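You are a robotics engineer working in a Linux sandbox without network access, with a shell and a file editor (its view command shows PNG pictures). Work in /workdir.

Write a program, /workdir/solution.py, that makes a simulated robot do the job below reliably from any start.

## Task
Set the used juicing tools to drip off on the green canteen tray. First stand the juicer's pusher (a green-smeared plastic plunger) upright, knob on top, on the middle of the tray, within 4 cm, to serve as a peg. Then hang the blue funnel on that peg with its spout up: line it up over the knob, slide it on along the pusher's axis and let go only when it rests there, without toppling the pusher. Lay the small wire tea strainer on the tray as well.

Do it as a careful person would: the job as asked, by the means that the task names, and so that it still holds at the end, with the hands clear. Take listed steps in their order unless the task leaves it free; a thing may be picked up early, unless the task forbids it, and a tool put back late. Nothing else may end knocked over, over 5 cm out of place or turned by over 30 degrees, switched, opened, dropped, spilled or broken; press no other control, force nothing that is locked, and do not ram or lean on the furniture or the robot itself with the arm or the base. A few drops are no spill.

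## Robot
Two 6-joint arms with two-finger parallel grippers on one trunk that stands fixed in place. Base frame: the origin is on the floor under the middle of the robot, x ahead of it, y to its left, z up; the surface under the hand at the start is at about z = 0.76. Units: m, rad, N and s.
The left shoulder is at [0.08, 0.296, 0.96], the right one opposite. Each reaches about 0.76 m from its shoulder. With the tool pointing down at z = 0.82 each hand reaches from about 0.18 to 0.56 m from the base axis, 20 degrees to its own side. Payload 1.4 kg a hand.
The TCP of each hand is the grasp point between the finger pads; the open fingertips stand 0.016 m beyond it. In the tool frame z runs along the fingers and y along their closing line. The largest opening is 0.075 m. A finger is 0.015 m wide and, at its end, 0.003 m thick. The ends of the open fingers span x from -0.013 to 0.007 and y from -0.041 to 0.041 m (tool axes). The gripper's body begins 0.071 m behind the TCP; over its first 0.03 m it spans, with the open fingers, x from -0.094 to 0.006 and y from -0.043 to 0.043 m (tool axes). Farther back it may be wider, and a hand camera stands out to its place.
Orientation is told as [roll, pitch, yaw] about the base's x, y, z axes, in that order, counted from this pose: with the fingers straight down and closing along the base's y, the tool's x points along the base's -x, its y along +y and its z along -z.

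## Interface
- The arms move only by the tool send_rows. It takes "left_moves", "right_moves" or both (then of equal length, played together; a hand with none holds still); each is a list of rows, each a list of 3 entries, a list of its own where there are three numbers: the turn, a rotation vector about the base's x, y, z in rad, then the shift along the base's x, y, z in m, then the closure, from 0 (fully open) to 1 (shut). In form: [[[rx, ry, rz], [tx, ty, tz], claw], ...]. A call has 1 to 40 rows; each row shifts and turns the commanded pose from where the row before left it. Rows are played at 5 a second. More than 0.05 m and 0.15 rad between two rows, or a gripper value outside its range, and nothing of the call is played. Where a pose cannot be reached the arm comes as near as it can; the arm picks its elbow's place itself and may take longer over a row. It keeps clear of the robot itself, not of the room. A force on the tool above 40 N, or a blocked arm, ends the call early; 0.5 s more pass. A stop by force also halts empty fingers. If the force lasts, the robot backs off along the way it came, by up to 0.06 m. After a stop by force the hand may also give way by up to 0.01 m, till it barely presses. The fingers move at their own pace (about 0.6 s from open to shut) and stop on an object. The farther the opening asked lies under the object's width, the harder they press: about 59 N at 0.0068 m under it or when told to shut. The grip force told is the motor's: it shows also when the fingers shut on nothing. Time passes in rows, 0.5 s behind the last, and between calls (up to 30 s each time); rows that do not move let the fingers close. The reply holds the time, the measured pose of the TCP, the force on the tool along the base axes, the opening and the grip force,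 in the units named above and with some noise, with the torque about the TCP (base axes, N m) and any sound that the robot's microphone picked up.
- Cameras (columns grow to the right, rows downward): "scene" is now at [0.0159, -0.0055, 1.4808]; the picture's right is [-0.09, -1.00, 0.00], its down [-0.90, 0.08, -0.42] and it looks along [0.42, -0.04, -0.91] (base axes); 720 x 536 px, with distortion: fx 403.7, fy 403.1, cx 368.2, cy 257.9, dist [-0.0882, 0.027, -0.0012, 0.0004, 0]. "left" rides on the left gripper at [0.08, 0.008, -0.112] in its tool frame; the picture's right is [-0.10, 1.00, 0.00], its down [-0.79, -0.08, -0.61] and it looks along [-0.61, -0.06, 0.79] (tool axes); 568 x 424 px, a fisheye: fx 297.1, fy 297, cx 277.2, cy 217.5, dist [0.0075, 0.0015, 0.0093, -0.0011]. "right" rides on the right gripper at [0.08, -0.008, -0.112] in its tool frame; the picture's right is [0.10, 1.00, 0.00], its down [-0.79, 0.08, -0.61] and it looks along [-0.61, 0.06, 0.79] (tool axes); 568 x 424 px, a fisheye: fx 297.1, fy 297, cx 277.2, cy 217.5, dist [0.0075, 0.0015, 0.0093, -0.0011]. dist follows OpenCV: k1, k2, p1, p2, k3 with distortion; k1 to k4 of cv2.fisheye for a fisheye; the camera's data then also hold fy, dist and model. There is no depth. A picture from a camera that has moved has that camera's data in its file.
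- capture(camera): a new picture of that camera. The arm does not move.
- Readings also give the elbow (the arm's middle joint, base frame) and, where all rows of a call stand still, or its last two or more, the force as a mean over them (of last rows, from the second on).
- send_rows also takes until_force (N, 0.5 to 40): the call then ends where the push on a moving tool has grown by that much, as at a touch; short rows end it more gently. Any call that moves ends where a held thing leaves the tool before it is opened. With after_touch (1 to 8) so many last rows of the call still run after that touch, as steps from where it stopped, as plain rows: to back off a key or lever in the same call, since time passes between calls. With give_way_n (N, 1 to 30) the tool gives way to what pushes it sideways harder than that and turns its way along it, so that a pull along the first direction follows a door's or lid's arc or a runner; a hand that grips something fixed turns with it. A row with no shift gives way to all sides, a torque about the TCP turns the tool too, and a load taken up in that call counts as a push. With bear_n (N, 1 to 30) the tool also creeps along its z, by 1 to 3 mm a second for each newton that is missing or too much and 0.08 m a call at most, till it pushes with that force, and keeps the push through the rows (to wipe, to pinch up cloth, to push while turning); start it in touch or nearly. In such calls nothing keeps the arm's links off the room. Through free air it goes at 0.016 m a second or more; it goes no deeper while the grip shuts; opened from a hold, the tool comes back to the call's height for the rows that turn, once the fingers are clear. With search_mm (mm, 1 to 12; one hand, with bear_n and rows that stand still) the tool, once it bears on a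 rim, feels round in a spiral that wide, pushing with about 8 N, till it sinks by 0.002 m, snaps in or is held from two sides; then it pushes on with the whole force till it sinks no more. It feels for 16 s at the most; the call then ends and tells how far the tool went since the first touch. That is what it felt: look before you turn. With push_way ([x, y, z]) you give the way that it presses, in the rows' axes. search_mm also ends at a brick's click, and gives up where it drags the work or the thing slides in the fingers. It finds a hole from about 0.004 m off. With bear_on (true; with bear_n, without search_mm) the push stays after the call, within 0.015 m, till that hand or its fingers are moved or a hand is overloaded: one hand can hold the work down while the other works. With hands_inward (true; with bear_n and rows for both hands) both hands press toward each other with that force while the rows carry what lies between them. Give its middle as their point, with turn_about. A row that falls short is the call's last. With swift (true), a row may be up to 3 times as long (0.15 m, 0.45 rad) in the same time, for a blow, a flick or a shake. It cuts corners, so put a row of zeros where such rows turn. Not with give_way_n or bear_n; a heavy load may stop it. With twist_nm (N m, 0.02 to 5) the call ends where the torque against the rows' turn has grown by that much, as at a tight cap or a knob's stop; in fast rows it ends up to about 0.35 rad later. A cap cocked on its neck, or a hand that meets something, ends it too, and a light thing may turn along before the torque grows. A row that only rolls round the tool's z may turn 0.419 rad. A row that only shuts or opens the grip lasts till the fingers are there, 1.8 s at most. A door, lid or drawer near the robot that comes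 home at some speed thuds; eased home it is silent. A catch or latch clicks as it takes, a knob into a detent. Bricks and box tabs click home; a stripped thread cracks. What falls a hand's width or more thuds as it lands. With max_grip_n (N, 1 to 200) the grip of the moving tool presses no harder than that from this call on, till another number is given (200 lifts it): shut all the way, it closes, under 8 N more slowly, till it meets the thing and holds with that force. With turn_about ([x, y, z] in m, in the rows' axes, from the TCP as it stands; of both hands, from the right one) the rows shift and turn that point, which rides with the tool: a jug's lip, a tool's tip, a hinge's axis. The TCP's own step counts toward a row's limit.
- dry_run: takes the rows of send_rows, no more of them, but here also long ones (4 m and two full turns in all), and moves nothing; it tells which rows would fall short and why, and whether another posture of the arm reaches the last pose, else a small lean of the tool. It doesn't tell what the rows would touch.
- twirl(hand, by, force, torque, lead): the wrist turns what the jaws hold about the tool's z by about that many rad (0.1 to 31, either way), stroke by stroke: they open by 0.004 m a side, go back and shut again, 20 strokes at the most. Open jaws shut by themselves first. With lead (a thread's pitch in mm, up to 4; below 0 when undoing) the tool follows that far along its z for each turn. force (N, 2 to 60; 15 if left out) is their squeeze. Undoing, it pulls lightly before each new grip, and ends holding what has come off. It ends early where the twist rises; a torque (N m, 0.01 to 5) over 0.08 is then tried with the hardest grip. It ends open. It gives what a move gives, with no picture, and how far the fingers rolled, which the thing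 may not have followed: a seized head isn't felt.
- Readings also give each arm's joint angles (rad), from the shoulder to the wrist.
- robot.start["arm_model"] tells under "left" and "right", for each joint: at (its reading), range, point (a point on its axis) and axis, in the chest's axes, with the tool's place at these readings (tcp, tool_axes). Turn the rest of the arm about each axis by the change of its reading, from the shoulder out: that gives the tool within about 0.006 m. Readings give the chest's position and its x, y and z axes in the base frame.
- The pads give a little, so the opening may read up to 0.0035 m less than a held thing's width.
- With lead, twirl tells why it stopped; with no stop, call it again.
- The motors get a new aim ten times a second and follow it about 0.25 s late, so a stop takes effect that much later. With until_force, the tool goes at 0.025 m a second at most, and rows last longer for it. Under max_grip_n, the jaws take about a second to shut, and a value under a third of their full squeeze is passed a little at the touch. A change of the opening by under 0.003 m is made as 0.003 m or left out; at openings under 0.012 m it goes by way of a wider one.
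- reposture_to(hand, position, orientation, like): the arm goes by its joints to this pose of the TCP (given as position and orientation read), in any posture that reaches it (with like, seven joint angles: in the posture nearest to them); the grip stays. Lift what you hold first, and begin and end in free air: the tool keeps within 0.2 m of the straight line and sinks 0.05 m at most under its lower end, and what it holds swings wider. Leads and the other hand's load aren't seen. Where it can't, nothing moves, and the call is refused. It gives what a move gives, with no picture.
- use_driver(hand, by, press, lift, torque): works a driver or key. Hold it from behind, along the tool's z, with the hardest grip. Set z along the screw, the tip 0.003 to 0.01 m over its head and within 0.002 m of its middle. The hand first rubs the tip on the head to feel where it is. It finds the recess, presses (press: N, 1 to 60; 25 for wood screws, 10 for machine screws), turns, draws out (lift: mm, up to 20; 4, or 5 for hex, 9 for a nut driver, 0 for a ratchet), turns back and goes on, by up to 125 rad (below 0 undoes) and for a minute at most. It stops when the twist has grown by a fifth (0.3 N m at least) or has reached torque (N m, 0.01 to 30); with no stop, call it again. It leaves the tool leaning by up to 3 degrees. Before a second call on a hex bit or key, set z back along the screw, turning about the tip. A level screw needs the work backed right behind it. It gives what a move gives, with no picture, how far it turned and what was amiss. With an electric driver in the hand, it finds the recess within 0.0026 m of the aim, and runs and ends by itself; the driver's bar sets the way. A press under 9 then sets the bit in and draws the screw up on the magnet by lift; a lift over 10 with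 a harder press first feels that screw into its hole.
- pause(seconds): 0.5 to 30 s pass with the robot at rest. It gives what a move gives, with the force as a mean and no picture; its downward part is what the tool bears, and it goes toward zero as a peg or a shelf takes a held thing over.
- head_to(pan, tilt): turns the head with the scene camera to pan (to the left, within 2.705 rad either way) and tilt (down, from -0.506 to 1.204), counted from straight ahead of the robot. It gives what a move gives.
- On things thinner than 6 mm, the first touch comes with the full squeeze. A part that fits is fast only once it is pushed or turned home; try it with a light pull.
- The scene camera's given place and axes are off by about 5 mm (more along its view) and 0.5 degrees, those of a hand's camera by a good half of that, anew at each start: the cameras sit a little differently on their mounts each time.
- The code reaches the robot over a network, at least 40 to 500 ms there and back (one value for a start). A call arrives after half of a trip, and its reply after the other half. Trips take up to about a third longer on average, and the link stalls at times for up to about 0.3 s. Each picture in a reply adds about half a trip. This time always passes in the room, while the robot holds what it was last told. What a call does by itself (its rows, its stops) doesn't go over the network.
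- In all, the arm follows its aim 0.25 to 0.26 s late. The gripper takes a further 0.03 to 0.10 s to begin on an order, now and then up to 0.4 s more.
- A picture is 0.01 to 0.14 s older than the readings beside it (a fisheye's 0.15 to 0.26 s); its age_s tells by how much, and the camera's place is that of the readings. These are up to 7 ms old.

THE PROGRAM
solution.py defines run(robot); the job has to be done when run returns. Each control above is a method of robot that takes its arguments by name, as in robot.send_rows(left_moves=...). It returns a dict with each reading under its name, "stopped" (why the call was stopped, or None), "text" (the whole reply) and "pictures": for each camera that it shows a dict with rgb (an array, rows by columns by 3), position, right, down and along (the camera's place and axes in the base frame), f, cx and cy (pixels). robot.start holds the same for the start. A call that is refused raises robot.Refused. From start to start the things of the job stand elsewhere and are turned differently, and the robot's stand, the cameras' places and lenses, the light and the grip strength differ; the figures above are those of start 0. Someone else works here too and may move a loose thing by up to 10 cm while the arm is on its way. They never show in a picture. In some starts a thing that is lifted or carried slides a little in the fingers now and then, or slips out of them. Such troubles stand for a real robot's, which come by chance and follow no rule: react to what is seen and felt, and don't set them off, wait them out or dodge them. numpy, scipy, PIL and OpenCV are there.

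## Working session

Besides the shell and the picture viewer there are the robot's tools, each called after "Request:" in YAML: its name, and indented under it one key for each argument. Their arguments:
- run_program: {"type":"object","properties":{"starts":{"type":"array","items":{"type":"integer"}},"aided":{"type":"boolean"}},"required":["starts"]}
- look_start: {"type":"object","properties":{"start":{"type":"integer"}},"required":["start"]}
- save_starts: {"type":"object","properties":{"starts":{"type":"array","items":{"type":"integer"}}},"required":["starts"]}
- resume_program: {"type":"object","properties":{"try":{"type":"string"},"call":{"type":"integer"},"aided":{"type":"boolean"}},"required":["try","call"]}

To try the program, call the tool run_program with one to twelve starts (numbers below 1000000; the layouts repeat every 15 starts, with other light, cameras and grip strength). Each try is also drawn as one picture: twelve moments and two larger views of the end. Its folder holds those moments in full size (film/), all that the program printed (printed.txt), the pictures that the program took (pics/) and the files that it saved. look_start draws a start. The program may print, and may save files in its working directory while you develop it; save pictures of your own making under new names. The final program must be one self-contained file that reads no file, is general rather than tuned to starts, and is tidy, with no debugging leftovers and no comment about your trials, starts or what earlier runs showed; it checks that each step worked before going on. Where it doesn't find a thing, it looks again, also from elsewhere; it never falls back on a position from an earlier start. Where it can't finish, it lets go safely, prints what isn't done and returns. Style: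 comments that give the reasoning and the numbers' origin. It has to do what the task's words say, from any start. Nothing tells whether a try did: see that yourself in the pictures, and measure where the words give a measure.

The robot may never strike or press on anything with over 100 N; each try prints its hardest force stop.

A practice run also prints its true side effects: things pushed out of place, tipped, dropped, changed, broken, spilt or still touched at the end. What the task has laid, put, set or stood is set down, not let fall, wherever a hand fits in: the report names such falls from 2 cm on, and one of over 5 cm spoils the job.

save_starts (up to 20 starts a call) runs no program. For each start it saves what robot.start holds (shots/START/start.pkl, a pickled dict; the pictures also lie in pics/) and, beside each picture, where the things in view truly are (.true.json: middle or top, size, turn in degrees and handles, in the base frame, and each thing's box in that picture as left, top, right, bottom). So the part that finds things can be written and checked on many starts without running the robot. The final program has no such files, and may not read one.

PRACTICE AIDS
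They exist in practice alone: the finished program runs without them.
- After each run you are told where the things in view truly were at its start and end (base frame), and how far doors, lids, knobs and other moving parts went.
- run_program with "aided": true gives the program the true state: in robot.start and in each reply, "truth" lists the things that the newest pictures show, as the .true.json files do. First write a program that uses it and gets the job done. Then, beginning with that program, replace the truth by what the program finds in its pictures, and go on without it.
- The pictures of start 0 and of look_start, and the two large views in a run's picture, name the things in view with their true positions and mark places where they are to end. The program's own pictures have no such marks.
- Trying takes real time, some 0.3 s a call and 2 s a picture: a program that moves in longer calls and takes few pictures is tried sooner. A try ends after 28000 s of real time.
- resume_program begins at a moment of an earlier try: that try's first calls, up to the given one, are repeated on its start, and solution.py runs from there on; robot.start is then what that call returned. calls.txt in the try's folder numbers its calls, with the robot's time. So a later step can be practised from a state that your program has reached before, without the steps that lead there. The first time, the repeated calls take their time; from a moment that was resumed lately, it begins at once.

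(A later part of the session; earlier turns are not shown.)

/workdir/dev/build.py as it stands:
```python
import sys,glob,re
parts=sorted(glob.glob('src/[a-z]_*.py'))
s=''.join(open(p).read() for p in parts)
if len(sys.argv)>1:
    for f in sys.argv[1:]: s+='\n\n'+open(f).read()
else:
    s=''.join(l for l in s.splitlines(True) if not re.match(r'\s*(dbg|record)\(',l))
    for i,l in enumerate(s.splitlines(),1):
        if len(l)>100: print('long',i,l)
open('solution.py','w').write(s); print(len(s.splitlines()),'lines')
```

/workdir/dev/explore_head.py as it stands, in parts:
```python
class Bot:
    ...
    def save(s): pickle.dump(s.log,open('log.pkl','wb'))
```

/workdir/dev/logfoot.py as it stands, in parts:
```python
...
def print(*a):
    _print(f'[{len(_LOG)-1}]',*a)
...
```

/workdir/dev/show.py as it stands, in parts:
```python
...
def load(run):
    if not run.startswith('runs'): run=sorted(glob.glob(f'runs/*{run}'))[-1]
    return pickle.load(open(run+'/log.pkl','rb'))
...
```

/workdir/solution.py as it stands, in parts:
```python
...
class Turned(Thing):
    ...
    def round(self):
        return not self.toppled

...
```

View /workdir/runs/044_start141/film.png

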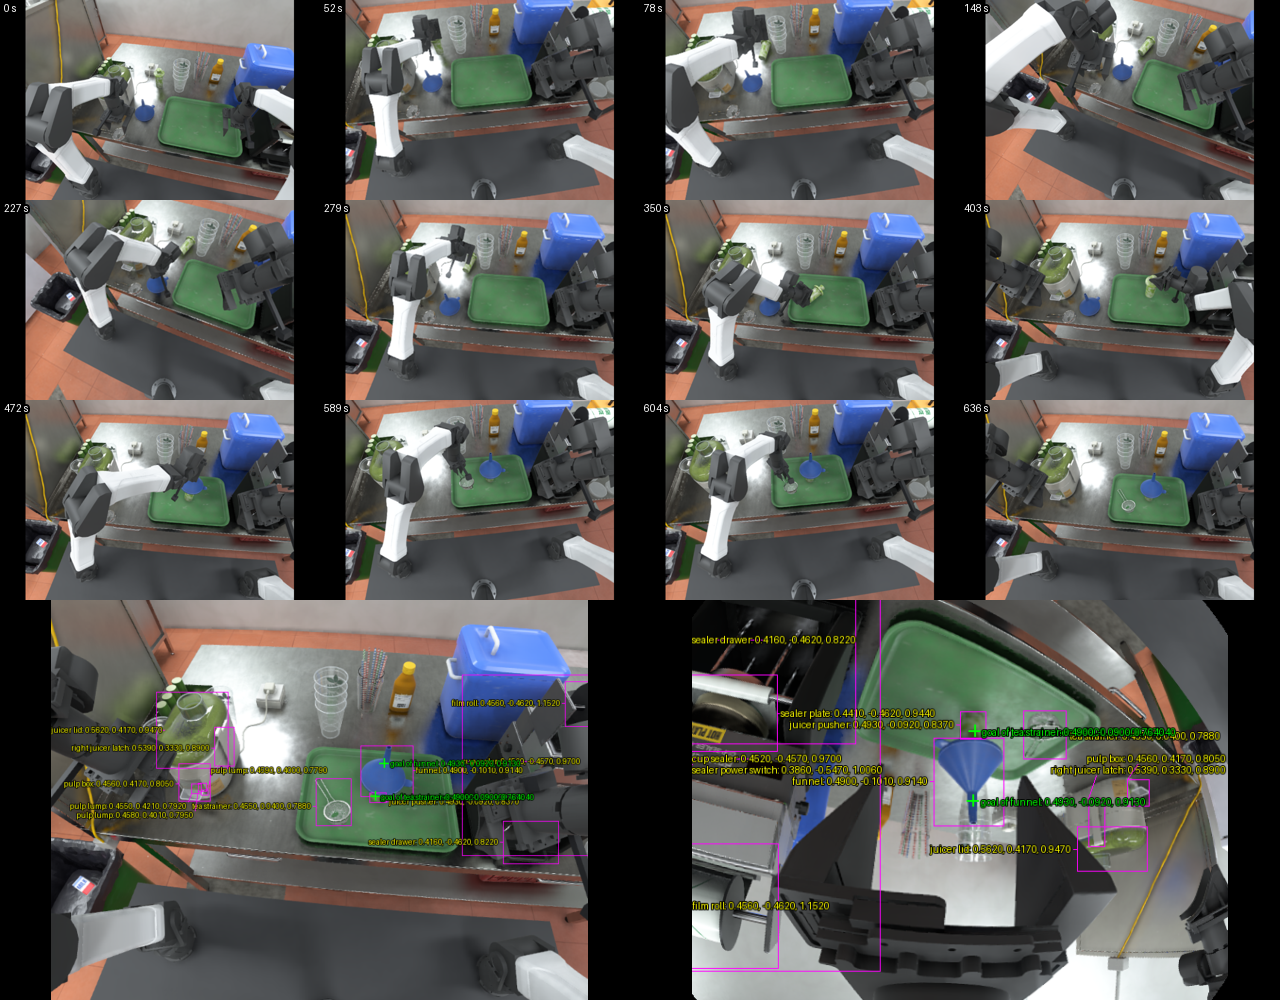

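View /workdir/runs/044_start148/film.png

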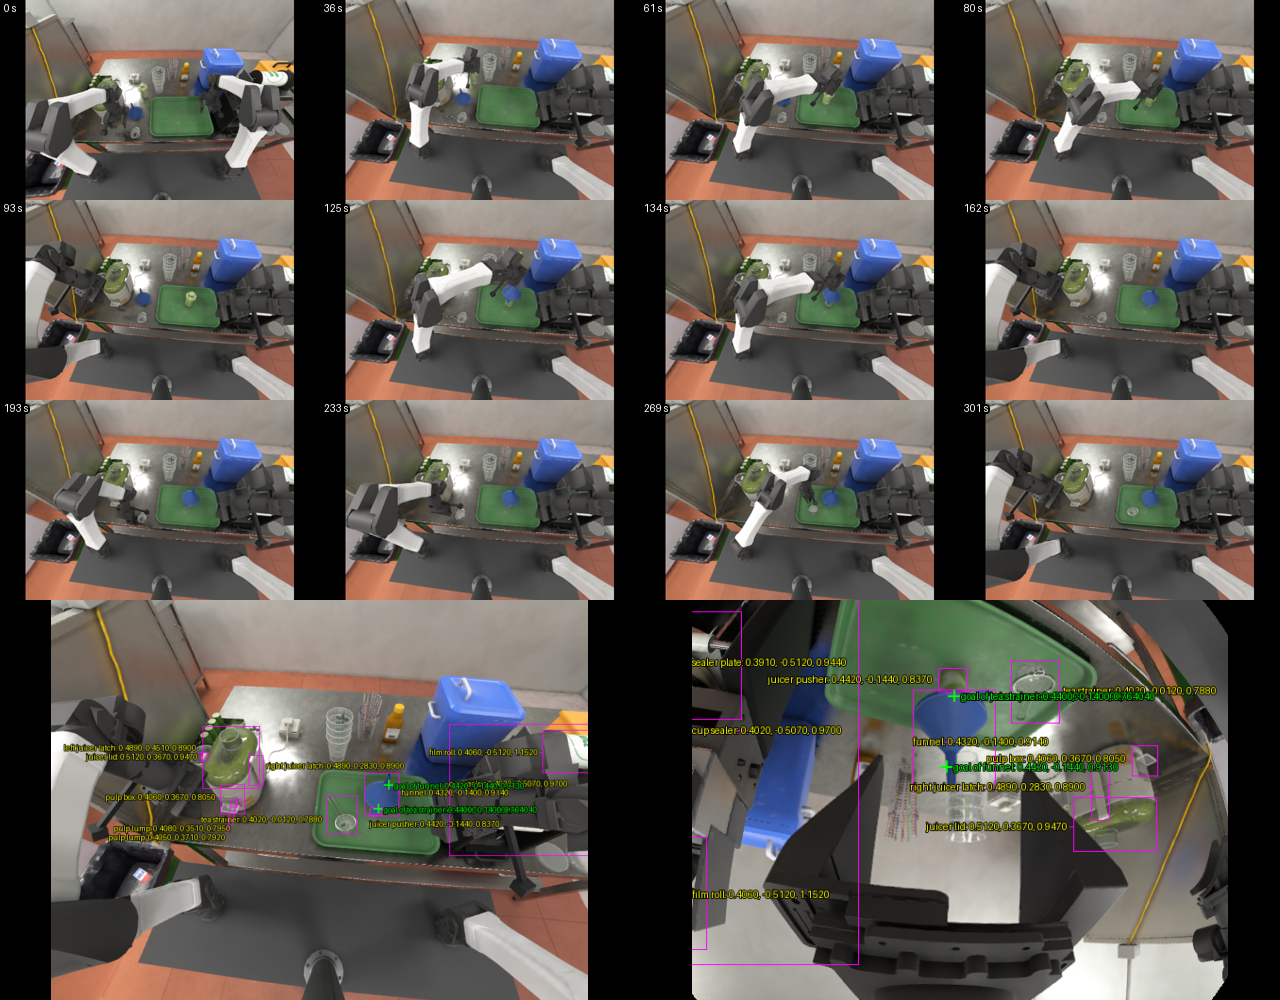

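View /workdir/runs/044_start139/film.png

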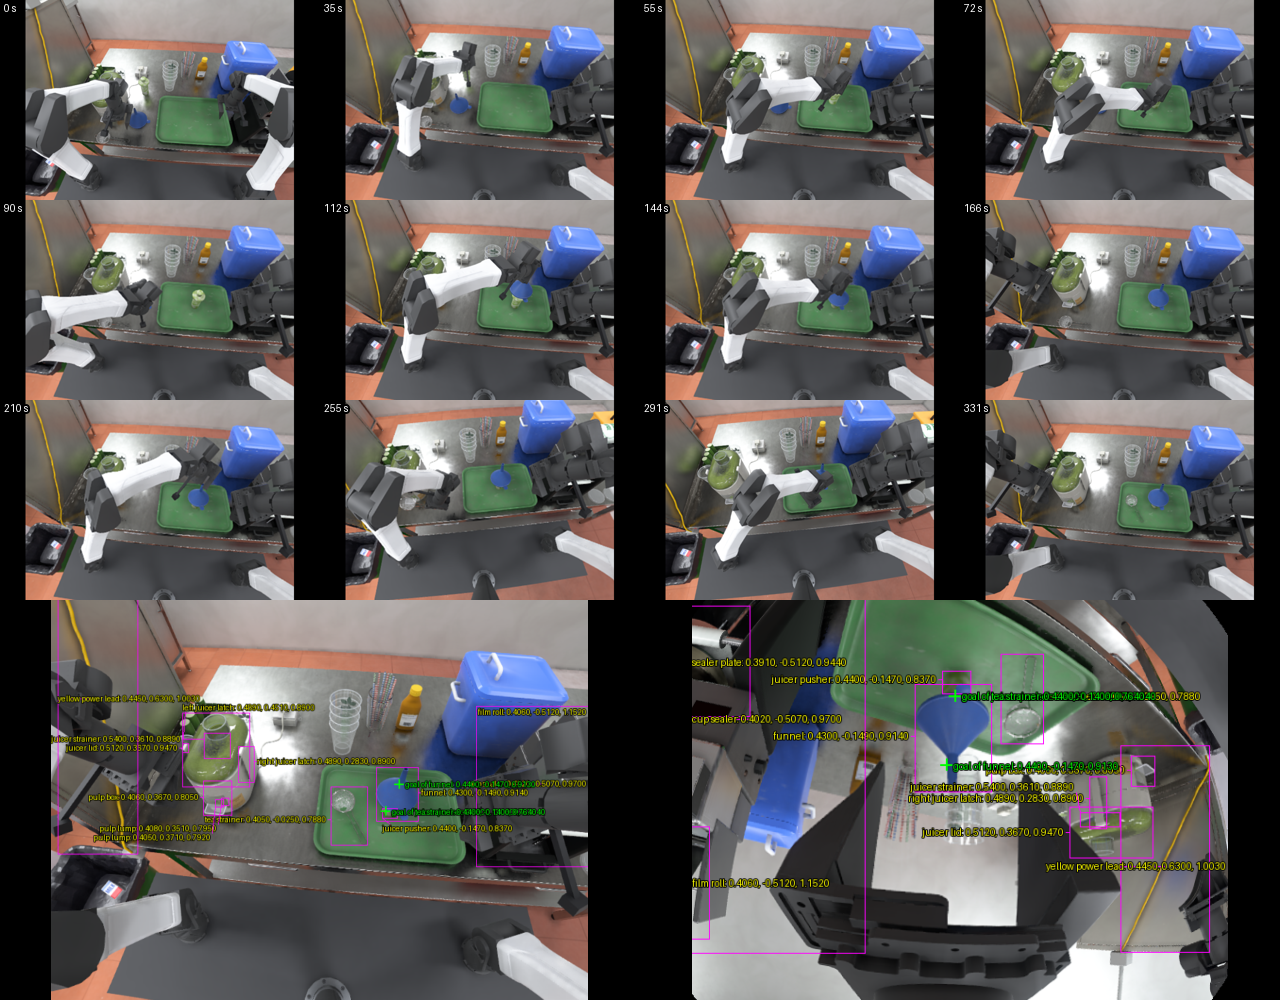

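```bash
cd /workdir; cat runs/044_start148/calls.txt | sed -n 100,196p | awk '{printf "%s:%s:%s ", $1,$2,$4} END{print ""}'; ls runs/044_start148/pics | grep png | tr '\n' ' '
```

```text
100:149.9:capture 101:150.2:capture 102:150.5:capture 103:152.9:send_rows 104:155.3:send_rows 105:156.5:head_to 106:161.6:send_rows 107:163.1:send_rows 108:163.2:capture 109:163.5:capture 110:163.8:capture 111:172.8:send_rows 112:174.3:send_rows 113:174.5:capture 114:176.9:send_rows 115:177.1:capture 116:179.3:send_rows 117:180.6:send_rows 118:180.8:capture 119:183.0:send_rows 120:184.2:send_rows 121:185.5:send_rows 122:186.8:send_rows 123:188.1:send_rows 124:189.3:send_rows 125:189.5:capture 126:191.4:send_rows 127:192.7:send_rows 128:194.0:send_rows 129:195.5:send_rows 130:196.7:send_rows 131:199.0:send_rows 132:200.2:head_to 133:205.5:send_rows 134:206.9:send_rows 135:207.1:capture 136:207.4:capture 137:207.7:capture 138:219.0:send_rows 139:220.5:send_rows 140:220.6:capture 141:222.9:send_rows 142:223.1:capture 143:225.4:send_rows 144:225.6:capture 145:228.0:send_rows 146:228.2:capture 147:230.3:send_rows 148:233.0:send_rows 149:234.3:send_rows 150:234.4:capture 151:238.5:send_rows 152:238.7:capture 153:241.6:send_rows 154:241.7:capture 155:244.7:send_rows 156:244.8:capture 157:247.6:send_rows 158:247.8:capture 159:250.6:send_rows 160:250.8:capture 161:253.6:send_rows 162:253.8:capture 163:256.4:send_rows 164:256.6:capture 165:257.9:capture 166:258.1:capture 167:258.5:capture 168:263.2:send_rows 169:263.4:capture 170:263.7:capture 171:264.0:capture 172:268.6:send_rows 173:268.8:capture 174:269.1:capture 175:269.4:capture 176:273.6:send_rows 177:274.8:send_rows 178:276.3:send_rows 179:277.6:send_rows 180:278.9:send_rows 181:280.1:send_rows 182:281.4:send_rows 183:282.7:send_rows 184:283.9:send_rows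 185:285.2:send_rows 186:285.4:capture 187:285.6:capture 188:285.9:capture 189:290.3:send_rows 190:292.6:send_rows 191:293.8:head_to 192:298.6:send_rows 193:300.5:send_rows 194:300.7:capture 195:301.0:capture 196:301.3:capture 
000_left.png 000_right.png 000_scene.png 002_left.png 005_right.png 007_scene.png 008_left.png 009_right.png 013_left.png 015_left.png 018_left.png 024_left.png 032_left.png 035_left.png 036_left.png 037_scene.png 038_right.png 040_left.png 041_scene.png 042_right.png 057_left.png 058_scene.png 059_right.png 067_scene.png 068_left.png 069_right.png 073_left.png 076_left.png 079_left.png 081_left.png 088_left.png 091_left.png 092_left.png 093_scene.png 094_right.png 096_left.png 097_scene.png 098_right.png 101_left.png 102_scene.png 103_right.png 117_left.png 118_scene.png 119_right.png 126_scene.png 127_left.png 128_right.png 132_left.png 134_left.png 137_left.png 145_left.png 157_scene.png 158_left.png 159_right.png 163_left.png 165_left.png 167_left.png 169_left.png 174_left.png 176_left.png 178_left.png 180_left.png 183_left.png 185_left.png 187_left.png 189_left.png 190_left.png 191_scene.png 192_right.png 194_left.png 195_scene.png 196_right.png 198_left.png 199_scene.png 200_right.png 212_left.png 213_scene.png 214_right.png 220_scene.png 221_left.png 222_right.png 
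```

```bash
cd /workdir; cat src/f_scene.py; python3 - <<'E'
from PIL import Image
d='/workdir/runs/044_start148/pics/'
sel=['126_scene','132_left','134_left','137_left','145_left','157_scene','163_left','167_left','169_left']
ims=[Image.open(d+f+'.png').convert('RGB').resize((500,373)) for f in sel]
W=Image.new('RGB',(500*3,373*3))
for i,m in enumerate(ims): W.paste(m,(500*(i%3),373*(i//3)))
W.save('/tmp/v.png')
E
```

```text
# ---------------------------------------------------------------------------------------------
# What is known about the counter

class Scene:
    """The things and the obstacles, in the frame that the head camera sets."""

    def __init__(self, robot, hands):
        self.robot, self.hands = robot, hands
        self.head_error = np.eye(4)
        self.things = {}    # by kind
        self.fallen = set()     # kinds that have slipped out and have not been set down since
        self.boxes = []

    def resting(self, thing):
        """The slack of a thing at rest: level, unless it has fallen over or against something."""
        askew = thing.toppled or (
            type(thing) in self.fallen
            and Room(self.boxes, self.all_but(thing)).gaps(thing.cloud()).min() < 0.01)
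        return slack(0.01, 0.008 * askew, 6 * askew, 0 if thing.round else 5)

    def other(self, hand):
        return self.hands[hand is self.hands[0]]

    def view(self, owner=None):
        """A new picture from a hand's camera or else the head's, with the robot masked out."""
        if owner:
            view = owner.view()
        else:
            view = View(self.robot.capture(camera="scene")["pictures"]["scene"])
            view.pose = view.stated @ self.head_error
        return self.prepare(view, owner)

    def prepare(self, view, owner):
        for hand in self.hands:
            if hand is owner:
                hand.mask_gripper(view)
            else:
                view.mask_balls(hand.body() * [1, 1, 1, 1.15])
        view.things = self.things
        return view

    def all_but(self, thing, base=None):
        """The things that are in the way when one is moved to a base.  A peg is not; a rim is."""
        return [other for other in self.things.values()
                if other is not thing and (other is not base or type(base) is Tray)]

    def room(self, hand, thing, base=None):
        """What the hand has to keep clear of with that thing, the other arm included."""
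        other = self.other(hand).body()
        boxes = np.stack([other[:, :3] - other[:, 3:], other[:, :3] + other[:, 3:]], 1)
        return Room([*self.boxes, *boxes], self.all_but(thing, base))

    def survey(self, kinds):
        """Look for these kinds of things with all three cameras; returns those not found."""
        self.head_error = np.eye(4)     # carried on from fit to fit, the errors would drift
        for hand in self.hands:
            hand.error = np.eye(4)
        head, *lookouts = views = [self.view(owner) for owner in (None, *self.hands)]
        trays = [tray for tray in (find_tray(head), self.things.get(Tray)) if tray]
        if trays and not self.boxes:
            self.boxes = find_fences(head, trays[0])
        if not self.boxes:
            return kinds
        tray = self.things[Tray] = max(trays, key=head.match)
        # The tray's rim, which all cameras see, tells where each of them truly is.  Their slack
        # is as given: some degrees on the arms, 5 mm and half a degree on the head.
        free = {view: slack(0.01, 0.01, 3, 3) for view in lookouts}
        align([(view, tray) for view in lookouts], free, (45, 45, 20, 8, 8, 4))
        free |= {head: slack(0.005, 0.008, 0.5, 0.5), tray: slack(0.02, 0, 0, 5)}
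        align([(view, tray) for view in views], free, (5, 3))
        missing = [kind for kind in kinds if not self.find(kind, views)]
        free = {thing: self.resting(thing) for thing in self.things.values()} | free
        align(list(product(views, self.things.values())), free, (12, 6, 4, 3, 2))
        self.head_error = inv(head.stated) @ head.pose
        for hand, view in zip(self.hands, lookouts):
            with suppress(Setback):
                hand.adopt(view)
        record('survey', views, self.things.values(), self.hands)
        return missing

    def find(self, kind, views):
        """Confirm the thing where it was last, or else search the counter for it."""
        def weigh(thing):
            pairs = [(view, thing) for view in views]
            align(pairs, {thing: self.resting(thing)}, (10, 5, 3, 2))
            if kind is Strainer:        # the rim fits whichever way the faint handle points
                thing.pose = max(thing.pose @ np.array(spun(np.eye(4), 3)),
                                 key=lambda pose: sum(view.match(kind(pose)) for view in views))
                align(pairs, {thing: self.resting(thing)}, (5, 3, 2))
            dbg('evidence', kind.name, thing.position.round(3), round(tilt_of(thing.pose) / DEG), round(thing.evidence(views), 2))
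            return thing.evidence(views)

        def best_guess(point, rests):
            z = COUNTER_Z + Tray.floor * (self.things[Tray].margin([point]) > 0)
            guesses = [(view, kind(shifted(rest, [*point[:2], z])))
                       for view in views for rest in rests]
            matches = [slide_onto_edges(view, guess, 12) for view, guess in guesses]
            return guesses[np.argmax(matches)][1]

        thing, funnel = self.things.get(kind), self.things.get(Funnel)
        if kind is Pusher and funnel and funnel.hangs:      # which hides most of it
            thing = Pusher(frame([*funnel.position[:2], COUNTER_Z + Tray.floor]))
            weigh(thing)
        elif thing is None or weigh(thing) < 0.75:          # chance has only one try here
            self.things.pop(kind, None)
            guesses = [best_guess(point, rests) for rests in kind.rests() for point in candidates(
                views, kind, COUNTER_Z + placed(rests[0], kind.middle)[2], self.boxes)]
            evidence = [weigh(guess) for guess in guesses]
            if max(evidence, default=0) < 1:
                return False
            thing = guesses[np.argmax(evidence)]
        self.things[kind] = thing
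        return True

    def watch(self, hand, thing, guesses):
        """Measure the hand against the thing that it is about to take, if that is still there."""
        view, expected = self.view(hand), thing.position
        free = {view: slack(0.005, 0.005, 1.5, 1.5), thing: self.resting(thing)}
        # The arm's error may have changed by 0.03 m on the way, some 70 pixels from here.  Wire
        # is taken from farther off, and is too faint to be told from chance edges over that span.
        align_best(thing, guesses, [(view, thing), (view, self.things[Tray])], free,
                   (36 if thing.wires else 72, 12, 6, 4, 3, 2))
        record('watch ' + thing.name, [view], self.things.values(), self.hands)
        dbg('match', round(view.match(thing), 2), 'shift', round(norm(thing.position - expected), 3))
        if view.match(thing) < thing.sure_match:
            del self.things[type(thing)]
            raise Setback(f"the {thing.name} is not where it was")
        if norm(thing.position - expected) > 0.03:      # the plan's room no longer holds
            raise Setback(f"the {thing.name} lies differently")
        hand.adopt(view)

    def find_in_hand(self, hand, view):
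        """Fit the load in the picture of the hand's camera.  It may have slid in the fingers,
        and a pinch lets it swing about the closing line most easily."""
        load = hand.load
        if not hand.holds:
            raise Setback(f"the {load.name} has slipped out of the fingers")
        swung = [hand.pose @ frame(axes=turn([0, swing * DEG, 0])) @ inv(hand.grip)
                 for swing in sorted(range(-48, 49, 8), key=abs)]
        for slides in ([0], [0.012, 0.024, 0.036]):     # the long search only if need be
            align_best(load, [shifted(pose, -slide * UP) for slide in slides for pose in swung],
                       [(view, load)], {load: pinched(load, hand.pose)}, (24, 12, 6, 4, 3, 2))
            dbg('in hand', round(view.match(load), 2), 'width', hand.opening, 'slid', (step_between(inv(hand.grip), inv(hand.pose) @ load.pose)[3:] / DEG).round(0), (1000 * (placed(inv(hand.pose) @ load.pose, hand.grip[:3, 3]))).round(0))
            if view.match(load) > 0.75 * load.sure_match:   # from so near, small faults show
                return hand.adopt(view)
        load.pose = hand.pose @ inv(hand.grip)
        raise Setback(f"the {load.name} does not sit in the fingers as it should")

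    def check_tray(self, head):
        """The hands' cameras find their own places by the tray, so only the head's can tell if
        that has been moved.  What stands on it has then gone along."""
        tray = self.things[Tray]
        found = tray.at(tray.pose)
        align([(head, found)], {found: slack(0.05, 0, 0, 10)}, (60, 30, 15, 8, 4, 3))
        if found.off(tray.pose) > 0.01 and head.match(found) > head.match(tray):
            motion = found.pose @ inv(tray.pose)
            for thing in [t for t in self.things.values() if tray.margin([t.position]) > 0]:
                thing.pose = motion @ thing.pose
            raise Setback("the tray has been moved")

    def follow(self, hand, base):
        """Measure the load in the hand, and both against the tray and what it is to rest on."""
        load, tray, other = hand.load, self.things[Tray], self.other(hand)
        own, head, witness = views = [self.view(owner) for owner in (hand, None, other)]
        self.find_in_hand(hand, own)
        self.check_tray(head)
        free = {own: slack(0.008, 0.008, 1.5, 1.5), witness: slack(0.004, 0.004, 1, 1)}
        if load.wires or load.toppled:
            # From afar wire is too faint and what lies under the hand is hidden, so the hand's
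            # camera has to find its own place.  The arm's error may have changed by 0.025 m on
            # the way, which is much from so near.
            marks = [(own, self.things[kind]) for kind in (Tray, Funnel) if kind in self.things]
            align_best(own, around(own.pose, 0.015), [*marks, (witness, tray)], free,
                       (45, 30, 18, 8, 4))
            load.pose = own.pose @ inv(hand.mount) @ inv(hand.grip)
        else:   # the base joins in later: a wide search would go astray on the half hidden peg
            align([(view, thing) for view in views for thing in (tray, load)],
                  free | {load: carried(load)}, (30, 18, 8))
        things = {load: carried(load), tray: slack(0.005, 0, 0, 1), base: slack(0.002, 0, 0, 1)}
        align([(view, thing) for view in views for thing in things], free | things, (5, 3, 2))
        hand.adopt(own)
        other.adopt(witness)
        record('follow ' + load.name, views, self.things.values(), self.hands)
        if max(view.match(base) for view in views) < 0.3:       # more than chance edges give
            raise Setback(f"the {base.name} is not where it was")
```

View /tmp/v.png

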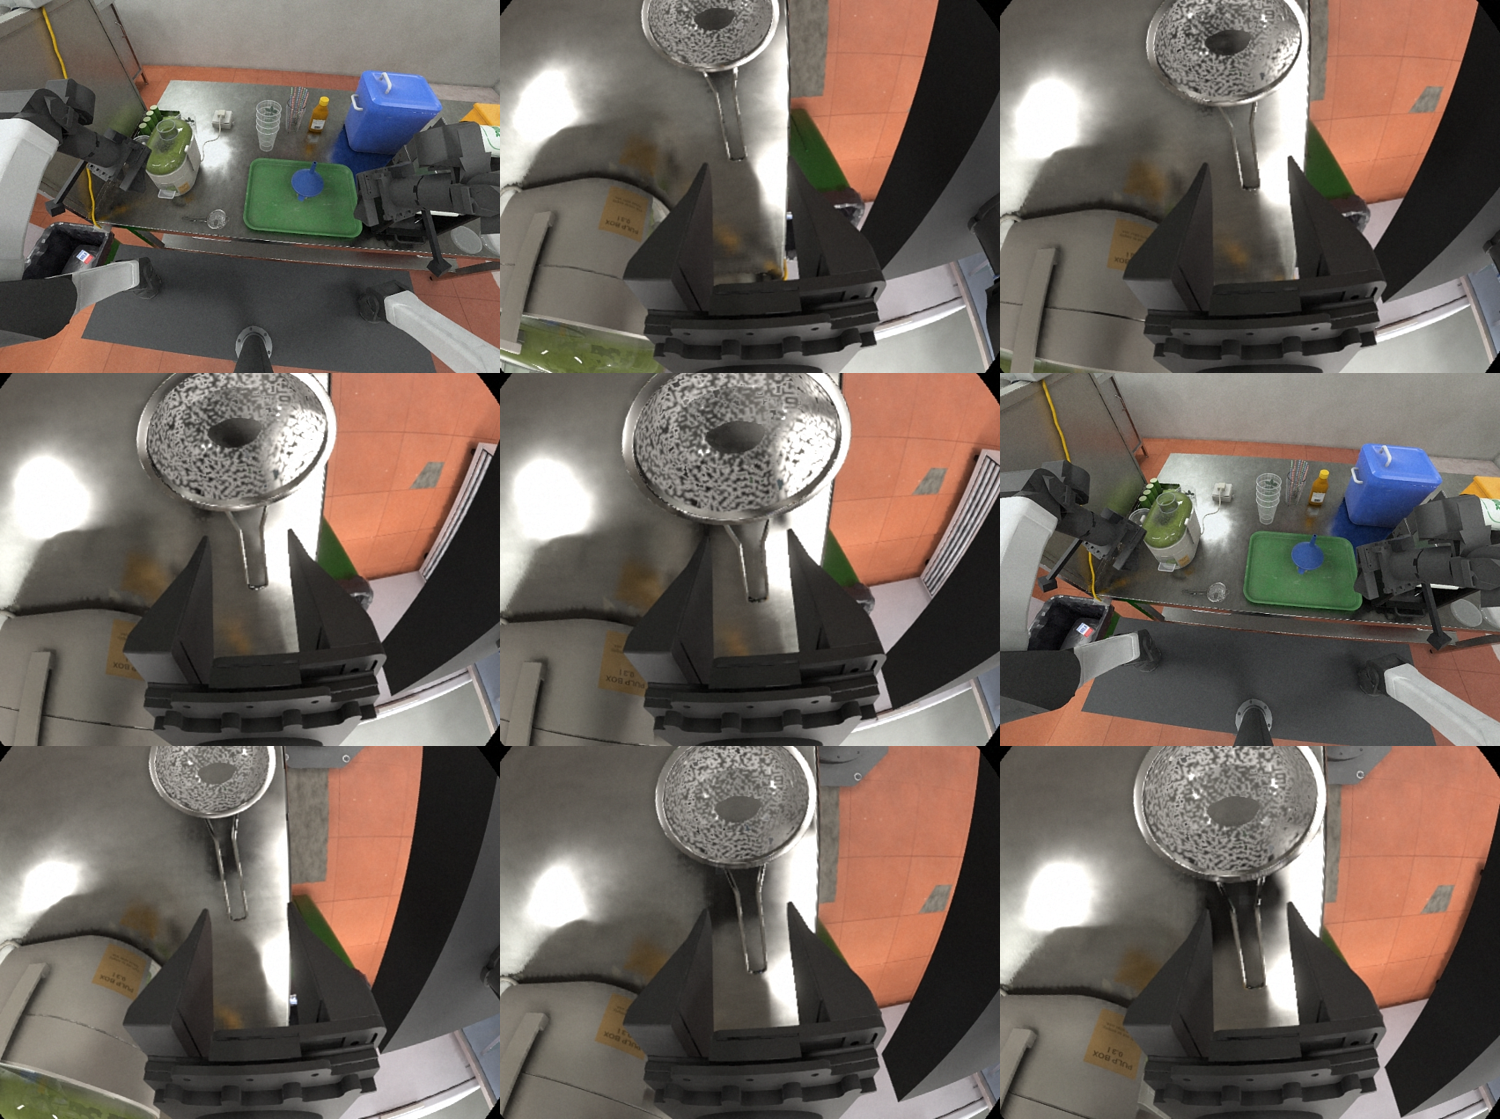

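```bash
cd /workdir; python3 dev/build.py dev/logfoot.py; cat dev/evs.py; cat dev/logfoot.py
```

```text
1661 lines
import pickle,sys,glob
for f in sorted(glob.glob(f'runs/{sys.argv[1]}*/log.pkl')):
    d=pickle.load(open(f,'rb')); print(f)
    for c,e in d['ev']:
        if e.split()[0] in (sys.argv[2].split(',') if len(sys.argv)>2 else ('plan','place','again','lowered','rests','width','detour')): print('  ',c,e[:170])
# ---- practice logging
import pickle as _pk, traceback as _tb
_LOG=[]; _EV=[]
def _pack(rep):
    r=dict(rep)
    if r.get('pictures'):
        r['pictures']={k:dict(v,rgb=cv2.imencode('.png',v['rgb'],[cv2.IMWRITE_PNG_COMPRESSION,1])[1]) for k,v in r['pictures'].items()}
    return r
class _Spy:
    def __init__(s,robot):
        s._r=robot; s.start=robot.start; s.Refused=robot.Refused; _LOG.append(('start',{},_pack(robot.start)))
    def __getattr__(s,n):
        f=getattr(s._r,n)
        def g(**kw):
            rep=f(**kw); _LOG.append((n,kw,_pack(rep))); return rep
        return g
_print=print
def print(*a):
    _print(f'[{len(_LOG)-1}]',*a)
def dbg(*a):
    _EV.append((len(_LOG)-1,' '.join(str(x) for x in a)))
_FITS=[]
_vinit=View.__init__
def _vi(self,picture):
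    _vinit(self,picture); self.call=len(_LOG)-1
View.__init__=_vi
def record(tag,views,things,hands=()):
    _FITS.append(dict(tag=tag,call=len(_LOG)-1,things={t.name:t.pose.copy() for t in things},
        hands={h.side:(h.pose,h.reading,h.aim) for h in hands},
        views=[dict(call=v.call,pose=v.pose.copy(),out={t.name:v.outline(t)[1].astype(np.float32) for t in things},
                    sup={t.name:round(v.support(t),2) for t in things}) for v in views]))
_run=run
def run(robot):
    try: _run(_Spy(robot))
    except Exception: _print(_tb.format_exc()[-1500:])
    finally:
        _pk.dump(dict(log=_LOG,ev=_EV,fits=_FITS),open('log.pkl','wb'))

def _support(self, thing):
    """The share of the contour in view that lies on an edge."""
    points, edges, normals, weight = self.find_edges(thing, 3)
    miss = ((self.project(placed(thing.pose, points)) - edges) * normals).sum(1)
    return np.sum((np.abs(miss) < 1.1) & (weight > 0.25)) / max(len(points), 40)
View.support=_support
```

Request:
run_program:
  starts: [139,148]

```text
start 139: the program ran to its end; ended at 267 s after 198 calls; force stops 0; side effects: none; picture: runs/045_start139/film.png
truly, at the start (base frame, m): juicer pusher middle [0.627, 0.179, 0.833], turned -175.0 degrees; serving tray top [0.44, -0.14, 0.764], turned -90.0 degrees; funnel middle [0.411, 0.183, 0.822], turned -95.0 degrees; tea strainer middle [0.275, 0.307, 0.784], turned 92.0 degrees; pulp lump middle [0.405, 0.371, 0.792], turned 99.0 degrees; pulp box middle [0.406, 0.367, 0.805], turned -90.0 degrees; right juicer latch middle [0.489, 0.283, 0.89], turned to 0.0 degrees (shut 0.0, open 28.0); pulp lump middle [0.408, 0.379, 0.78], turned -89.0 degrees; canteen tray middle [0.44, -0.14, 0.771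], turned -90.0 degrees; sealer drawer middle [0.366, -0.512, 0.822], slid to 0.0 (shut 0.0, open 0.125); cup sealer middle [0.402, -0.507, 0.97], turned -90.0 degrees; juicer lid middle [0.512, 0.367, 0.947], turned -90.0 degrees; juicer middle [0.534, 0.367, 0.835], turned -90.0 degrees; tool drawer middle [0.438, 0.2, 0.647], slid to 0.0 (shut 0.0, open 0.34); film roll middle [0.406, -0.512, 1.152], turned to -0.0 degrees (shut 0.0, open 360.0); plastic cup middle [0.541, 0.504, 0.823], turned 110.0 degrees
truly, at the end (base frame, m): juicer pusher middle [0.441, -0.146, 0.837], turned 135.0 degrees; serving tray top [0.44, -0.14, 0.764], turned -90.0 degrees; funnel middle [0.431, -0.148, 0.914], turned -166.0 degrees; tea strainer middle [0.405, -0.009, 0.788], turned -151.0 degrees; juicer lid middle [0.512, 0.367, 0.947], turned -90.0 degrees; right juicer latch middle [0.489, 0.283, 0.89], turned to 0.0 degrees (shut 0.0, open 28.0); pulp lump middle [0.408, 0.351, 0.795], turned 160.0 degrees; pulp lump middle [0.405, 0.371, 0.792], turned 99.0 degrees; pulp box middle [0.406, 0.367, 0.805], turned -90.0 degrees; left juicer latch middle [0.489, 0.451, 0.89], turned to 0.0 degrees (shut 0.0, open 28.0); film roll middle [0.406, -0.512, 1.152], turned to -0.0 degrees (shut 0.0, open 360.0); pulp lump middle [0.409, 0.35, 0.779], turned -39.0 degrees; pulp lump middle [0.408, 0.379, 0.78], turned -89.0 degrees; sealer plate middle [0.391, -0.512, 0.944], slid to -0.0 (shut 0.0, open 0.026); cup sealer middle [0.402, -0.507, 0.97], turned -90.0 degrees; juicer strainer middle [0.54, 0.361, 0.889], turned -90.0 degrees
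truly, parts that move: right juicer latch turns from 0 (shut) to 28 (open) degrees: 0 at the start, 0 to 0 on the way, 0 at the end; sealer drawer slides from 0 (shut) to 125 (open) mm: 0 at the start, 0 to 0 on the way, 0 at the end; tool drawer slides from 0 (shut) to 340 (open) mm: 0 at the start, 0 to 0 on the way, 0 at the end; film roll turns from 0 (shut) to 360 (open) degrees: -0 at the start, -0 to -0 on the way, -0 at the end; left juicer latch turns from 0 (shut) to 28 (open) degrees: 0 at the start, 0 to 0 on the way, 0 at the end; sealer power switch turns from -10 (shut) to 10 (open) degrees: -10 at the start, -10 to -10 on the way, -10 at the end; sealer plate slides from 0 (shut) to 26 (open) mm: -0 at the start, -0 to -0 on the way, -0 at the end; golden syrup bottle flip lid turns from 0 (shut) to 150 (open) degrees: -0 at the start, -0 to -0 on the way, -0 at the end
[198] Done: all three tools are on the tray.

start 148: the program ran to its end; ended at 326 s after 216 calls; force stops 0; side effects: none; picture: runs/045_start148/film.png
truly, at the start (base frame, m): juicer pusher middle [0.619, 0.134, 0.833], turned -117.0 degrees; serving tray top [0.44, -0.14, 0.764], turned -90.0 degrees; funnel middle [0.459, 0.184, 0.822], turned -112.0 degrees; tea strainer middle [0.3, 0.21, 0.784], turned -90.0 degrees; pulp lump middle [0.405, 0.371, 0.792], turned 99.0 degrees; pulp box middle [0.406, 0.367, 0.805], turned -90.0 degrees; right juicer latch middle [0.489, 0.283, 0.89], turned to 0.0 degrees (shut 0.0, open 28.0); pulp lump middle [0.408, 0.379, 0.78], turned -89.0 degrees; canteen tray middle [0.44, -0.14, 0.771], turned -90.0 degrees; sealer drawer middle [0.366, -0.512, 0.822], slid to 0.0 (shut 0.0, open 0.125); cup sealer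 middle [0.402, -0.507, 0.97], turned -90.0 degrees; juicer lid middle [0.512, 0.367, 0.947], turned -90.0 degrees; juicer middle [0.534, 0.367, 0.835], turned -90.0 degrees; juicer strainer middle [0.54, 0.361, 0.889], turned -90.0 degrees; tool drawer middle [0.438, 0.2, 0.647], slid to 0.0 (shut 0.0, open 0.34); film roll middle [0.406, -0.512, 1.152], turned to -0.0 degrees (shut 0.0, open 360.0)
truly, at the end (base frame, m): juicer pusher middle [0.442, -0.144, 0.837], turned -156.0 degrees; serving tray top [0.44, -0.14, 0.764], turned -90.0 degrees; funnel middle [0.432, -0.14, 0.913], turned 159.0 degrees; tea strainer middle [0.416, -0.008, 0.788], turned -1.0 degrees; juicer lid middle [0.512, 0.367, 0.947], turned -90.0 degrees; right juicer latch middle [0.489, 0.283, 0.89], turned to 0.0 degrees (shut 0.0, open 28.0); pulp lump middle [0.408, 0.351, 0.795], turned 160.0 degrees; pulp lump middle [0.405, 0.371, 0.792], turned 99.0 degrees; pulp box middle [0.406, 0.367, 0.805], turned -90.0 degrees; left juicer latch middle [0.489, 0.451, 0.89], turned to 0.0 degrees (shut 0.0, open 28.0); pulp lump middle [0.408, 0.379, 0.78], turned -89.0 degrees; film roll middle [0.406, -0.512, 1.152], turned to -0.0 degrees (shut 0.0, open 360.0); sealer plate middle [0.391, -0.512, 0.944], slid to -0.0 (shut 0.0, open 0.026); juicer strainer middle [0.54, 0.361, 0.889], turned -90.0 degrees; cup sealer middle [0.402, -0.507, 0.97], turned -90.0 degrees; pulp lump middle [0.437, 0.383, 0.782], turned 10.0 degrees
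truly, parts that move: right juicer latch turns from 0 (shut) to 28 (open) degrees: 0 at the start, 0 to 0 on the way, 0 at the end; sealer drawer slides from 0 (shut) to 125 (open) mm: 0 at the start, 0 to 0 on the way, 0 at the end; tool drawer slides from 0 (shut) to 340 (open) mm: 0 at the start, 0 to 0 on the way, 0 at the end; film roll turns from 0 (shut) to 360 (open) degrees: -0 at the start, -0 to -0 on the way, -0 at the end; left juicer latch turns from 0 (shut) to 28 (open) degrees: 0 at the start, 0 to 0 on the way, 0 at the end; sealer power switch turns from -10 (shut) to 10 (open) degrees: -10 at the start, -10 to -10 on the way, -10 at the end; sealer plate slides from 0 (shut) to 26 (open) mm: -0 at the start, -0 to -0 on the way, -0 at the end; golden syrup bottle flip lid turns from 0 (shut) to 150 (open) degrees: -0 at the start, -0 to -0 on the way, -0 at the end
[134] Could not lay the strainer on the tray yet: something holds the left hand back
[216] Done: all three tools are on the tray.
```

```bash
cd /workdir; cp /tmp/solution_044.py solution.py; python3 dev/evs.py 045_start139 plan,evidence,match,detour,place | tail -22; python3 dev/evs.py 045_start148 plan,evidence,match,detour,place | tail -28; python3 - <<'E'
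import pickle,numpy as np
d=pickle.load(open('/workdir/runs/045_start148/log.pkl','rb'))
for i,(n,kw,r) in enumerate(d['log']):
    if 108<=i<=136 and n=='send_rows':
        rows=kw['left_moves']; t=np.sum([x[1] for x in rows],0); ro=np.sum([x[0] for x in rows],0)
        print(i,(t*1000).round(1),(ro*57.3).round(1),r['left_position'],r['left_orientation'],r['left_ft_force'],r['left_joint angles'])
for f in d['fits']:
    if 108<=f['call']<=160: print(f['call'],f['tag'],f['things']['strainer'][:3,3].round(4),[ (p[:3,3].round(4), p[:3,2].round(3)) for p in f['hands']['left']])
E
```

```text
   23 place 0.058 [ 0.     0.     0.004  0.     0.    -0.873]
   55 evidence funnel [0.409 0.192 0.76 ] 0 1.47
   55 evidence pusher [ 0.441 -0.147  0.764] 0 1.3
   55 evidence strainer [0.269 0.352 0.76 ] 0 1.57
   55 plan left funnel 0.038 site [0.    0.    0.093] lean 60 z [ 0.75  0.43 -0.5 ] x [-0.43 -0.25 -0.87] 36
   58 match 0.79 shift 0.004
   61 match 0.78 shift 0.002
   63 match 0.71 shift 0.001
   67 match 0.6 shift 0.004
   74 place 0.035 [ 0.     0.     0.088  0.     0.    -0.349]
   126 evidence funnel [ 0.441 -0.148  0.851] 0 1.48
   126 evidence pusher [ 0.44  -0.148  0.764] 0 0.94
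   126 evidence strainer [0.269 0.351 0.76 ] 0 1.56
   126 plan left strainer 0.028 site [0.066 0.    0.023] lean 10 z [ 0.01 -0.17 -0.98] x [-0.04  0.98 -0.17] 108
   129 match 0.55 shift 0.009
   131 match 0.6 shift 0.002
   133 match 0.47 shift 0.001
   135 match 0.56 shift 0.001
   140 place 0.02 [-0.075  0.105  0.004  0.     0.     0.524]
   198 evidence funnel [ 0.442 -0.148  0.851] 0 1.48
   198 evidence pusher [ 0.441 -0.147  0.764] 0 0.8
   198 evidence strainer [ 0.365 -0.031  0.764] 0 1.84
   63 evidence pusher [ 0.438 -0.137  0.764] 0 1.32
   63 evidence strainer [0.294 0.17  0.76 ] 0 1.35
   63 plan left funnel 0.033 site [0.    0.    0.093] lean 60 z [ 0.66  0.56 -0.5 ] x [-0.38 -0.32 -0.87] 36
   66 match 0.77 shift 0.01
   69 match 0.77 shift 0.003
   71 match 0.68 shift 0.003
   73 match 0.68 shift 0.0
   79 place 0.028 [ 0.     0.     0.088  0.     0.    -0.873]
   120 evidence funnel [ 0.44  -0.137  0.851] 0 1.52
   120 evidence pusher [ 0.438 -0.136  0.764] 0 0.83
   120 evidence strainer [0.294 0.17  0.76 ] 0 1.3
   120 plan left strainer 0.024 site [0.066 0.    0.023] lean 10 z [-0.    0.17 -0.98] x [ 0.01 -0.98 -0.17] 108
   123 match 0.48 shift 0.014
   125 match 0.5 shift 0.001
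   127 match 0.54 shift 0.003
   140 evidence funnel [ 0.441 -0.138  0.851] 0 1.52
   140 evidence pusher [ 0.439 -0.137  0.764] 0 0.96
   140 evidence strainer [0.295 0.17  0.76 ] 0 1.32
   140 plan left strainer 0.025 site [0.066 0.    0.023] lean 10 z [ 0.   -0.17 -0.98] x [-0.01  0.98 -0.17] 108
   143 match 0.71 shift 0.001
   145 match 0.65 shift 0.001
   147 match 0.7 shift 0.001
   149 match 0.65 shift 0.003
   155 place 0.024 [0.015 0.135 0.004 0.    0.    3.142]
   167 place 0.02 [0.015 0.135 0.004 0.    0.    3.142]
   216 evidence funnel [ 0.44  -0.137  0.851] 0 1.6
   216 evidence pusher [ 0.437 -0.136  0.764] 0 0.98
   216 evidence strainer [ 0.456 -0.002  0.764] 0 1.59
108 [ 0.  0. -2.] [0. 0. 0.] [0.4402, -0.1547, 0.9608] [0.021, -1.091, -0.892] [0.0, -0.8, 2.0] [0.876, 0.553, 0.0, 1.557, -0.058, 1.578, -0.007]
109 [0.  0.  4.5] [0. 0. 0.] [0.44, -0.1549, 0.9611] [0.021, -1.091, -0.894] [-0.4, 1.0, 0.3] [0.878, 0.552, 0.0, 1.555, -0.058, 1.578, -0.007]
113 [0. 0. 0.] [0. 0. 0.] [0.4402, -0.1547, 0.961] [0.021, -1.091, -0.892] [-0.6, 1.3, 0.9] [0.876, 0.553, 0.0, 1.555, -0.058, 1.578, -0.007]
114 [-21.7  26.5  50. ] [0. 0. 0.] [0.4194, -0.1298, 0.9985] [0.019, -1.074, -0.892] [2.8, -3.8, 0.0] [0.878, 0.401, 0.0, 1.614, 0.054, 1.578, -0.007]
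116 [-154.7  459.1   75.2] [23.2 30.4 25.9] [0.2626, 0.3319, 1.0774] [0.014, -0.407, -0.422] [-0.9, -1.3, -2.5] [-0.222, -0.346, 0.0, 1.71, 1.436, 1.342, -0.6]
117 [0. 0. 0.] [0. 0. 0.] [0.2632, 0.3322, 1.078] [0.014, -0.408, -0.422] [-0.9, -1.1, -2.4] [-0.222, -0.342, 0.0, 1.705, 1.438, 1.342, -0.6]
121 [  29.8 -100.9 -230. ] [ -6.6  11.3 113. ] [0.2945, 0.2346, 0.8514] [0.019, -0.216, 1.553] [-1.4, 0.6, 0.8] [0.239, 0.044, 0.0, 2.293, 0.871, 1.777, 1.801]
122 [0. 0. 0.] [0. 0. 0.] [0.294, 0.2347, 0.8506] [0.021, -0.216, 1.552] [-1.5, 1.0, 0.8] [0.239, 0.047, 0.0, 2.293, 0.871, 1.777, 1.801]
124 [ 10.1 -12.9 -29.4] [ 0.2  0.5 -1.9] [0.3018, 0.2224, 0.82] [0.037, -0.22, 1.518] [-2.1, 2.1, 0.9] [0.279, 0.173, 0.0, 2.297, 0.759, 1.777, 1.81]
126 [  0.8   3.2 -26.4] [-0.2  0.3  1.2] [0.3063, 0.2234, 0.795] [0.031, -0.218, 1.53] [-0.6, 0.3, 1.4] [0.271, 0.251, 0.0, 2.327, 0.644, 1.777, 1.813]
128 [ -5.5   6.3 -17.9] [-1.   1.3  0.8] [0.3021, 0.2284, 0.7792] [0.051, -0.199, 1.55] [0.6, -0.9, 5.3] [0.239, 0.297, 0.0, 2.356, 0.583, 1.752, 1.801]
129 [-2.  -0.3 -2.4] [-0.   0.2 -0.5] [0.3022, 0.2283, 0.779] [0.05, -0.197, 1.545] [-1.0, -0.9, 6.1] [0.239, 0.297, 0.0, 2.356, 0.581, 1.752, 1.798]
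130 [-2.1 -0.2 -2.2] [ 0.1  0.3 -0.2] [0.3024, 0.228, 0.7788] [0.047, -0.197, 1.545] [1.7, -0.7, 7.6] [0.241, 0.295, 0.0, 2.36, 0.576, 1.752, 1.798]
131 [-2.3  0.1 -2. ] [ 0.1  0.4 -0.1] [0.3023, 0.2279, 0.7786] [0.047, -0.197, 1.543] [1.3, -0.2, 10.5] [0.241, 0.295, 0.0, 2.361, 0.574, 1.754, 1.796]
132 [11.1 -0.3  9.5] [0. 0. 0.] [0.3031, 0.2292, 0.7803] [0.068, -0.2, 1.532] [-4.1, -0.3, 2.6] [0.236, 0.307, 0.0, 2.335, 0.606, 1.754, 1.785]
133 [0. 0. 0.] [0. 0. 0.] [0.3032, 0.2292, 0.7803] [0.068, -0.2, 1.532] [-3.9, 0.6, 2.1] [0.236, 0.307, 0.0, 2.335, 0.606, 1.754, 1.785]
134 [ 0.6 -7.  50. ] [0. 0. 0.] [0.3026, 0.2251, 0.8242] [0.091, -0.206, 1.525] [1.7, 1.2, -2.6] [0.251, 0.202, 0.0, 2.244, 0.827, 1.752, 1.798]
136 [-50.8 131.4 235.6] [   4.7  -10.5 -114.7] [0.253, 0.3533, 1.0627] [0.059, -0.365, -0.466] [-0.3, -1.3, -1.6] [-0.297, -0.368, 0.0, 1.782, 1.417, 1.365, -0.721]
112 follow funnel [0.2936 0.1693 0.76  ] [(array([ 0.4438, -0.1415,  0.9416]), array([ 0.536, -0.668, -0.517])), (array([ 0.4408, -0.1548,  0.9606]), array([ 0.573, -0.678, -0.461])), (array([ 0.4387, -0.1529,  0.9542]), array([ 0.569, -0.67 , -0.477]))]
120 survey [0.2949 0.171  0.76  ] [(array([0.2573, 0.3327, 1.0849]), array([ 0.321, -0.152, -0.935])), (array([0.2634, 0.3325, 1.0777]), array([ 0.369, -0.149, -0.918])), (array([0.2624, 0.3327, 1.0795]), array([ 0.374, -0.148, -0.916]))]
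123 watch strainer [0.3025 0.159  0.76  ] [(array([0.2957, 0.2293, 0.8584]), array([ 0.003,  0.169, -0.986])), (array([0.2934, 0.2335, 0.8502]), array([-0.018,  0.214, -0.977])), (array([0.2922, 0.2318, 0.8494]), array([-0.023,  0.218, -0.976]))]
125 watch strainer [0.3033 0.1595 0.76  ] [(array([0.3017, 0.2198, 0.8265]), array([-0.002,  0.173, -0.985])), (array([0.3012, 0.221 , 0.8196]), array([-0.027,  0.218, -0.975])), (array([0.3023, 0.2189, 0.82  ]), array([-0.024,  0.223, -0.974]))]
127 watch strainer [0.3031 0.1621 0.76  ] [(array([0.3072, 0.221 , 0.8029]), array([ 0.013,  0.175, -0.984])), (array([0.3056, 0.222 , 0.7946]), array([-0.023,  0.217, -0.976])), (array([0.3031, 0.2221, 0.7936]), array([-0.034,  0.22 , -0.975]))]
140 survey [0.2959 0.171  0.76  ] [(array([0.2469, 0.3529, 1.0699]), array([ 0.301, -0.113, -0.947])), (array([0.2533, 0.3544, 1.0628]), array([ 0.344, -0.107, -0.933])), (array([0.2521, 0.3523, 1.0642]), array([ 0.352, -0.11 , -0.929]))]
143 watch strainer [0.2956 0.1716 0.76  ] [(array([0.2999, 0.2495, 0.8592]), array([ 0.008, -0.172, -0.985])), (array([0.3039, 0.2455, 0.8513]), array([ 0.032, -0.21 , -0.977])), (array([0.2995, 0.2426, 0.8497]), array([ 0.024, -0.211, -0.977]))]
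145 watch strainer [0.2946 0.1719 0.76  ] [(array([0.2949, 0.2437, 0.8277]), array([ 0.005, -0.183, -0.983])), (array([0.3035, 0.2365, 0.8279]), array([ 0.044, -0.209, -0.977])), (array([0.2976, 0.2334, 0.8261]), array([ 0.036, -0.201, -0.979]))]
147 watch strainer [0.2948 0.1704 0.76  ] [(array([0.2922, 0.2397, 0.8009]), array([ 0.001, -0.172, -0.985])), (array([0.3013, 0.2308, 0.8019]), array([ 0.041, -0.194, -0.98 ])), (array([0.2957, 0.2283, 0.8008]), array([ 0.037, -0.188, -0.982]))]
149 watch strainer [0.2973 0.1693 0.76  ] [(array([0.2929, 0.2373, 0.7825]), array([ 0.006, -0.17 , -0.985])), (array([0.3016, 0.2289, 0.7835]), array([ 0.049, -0.193, -0.98 ])), (array([0.2958, 0.2256, 0.7827]), array([ 0.045, -0.19 , -0.981]))]
```

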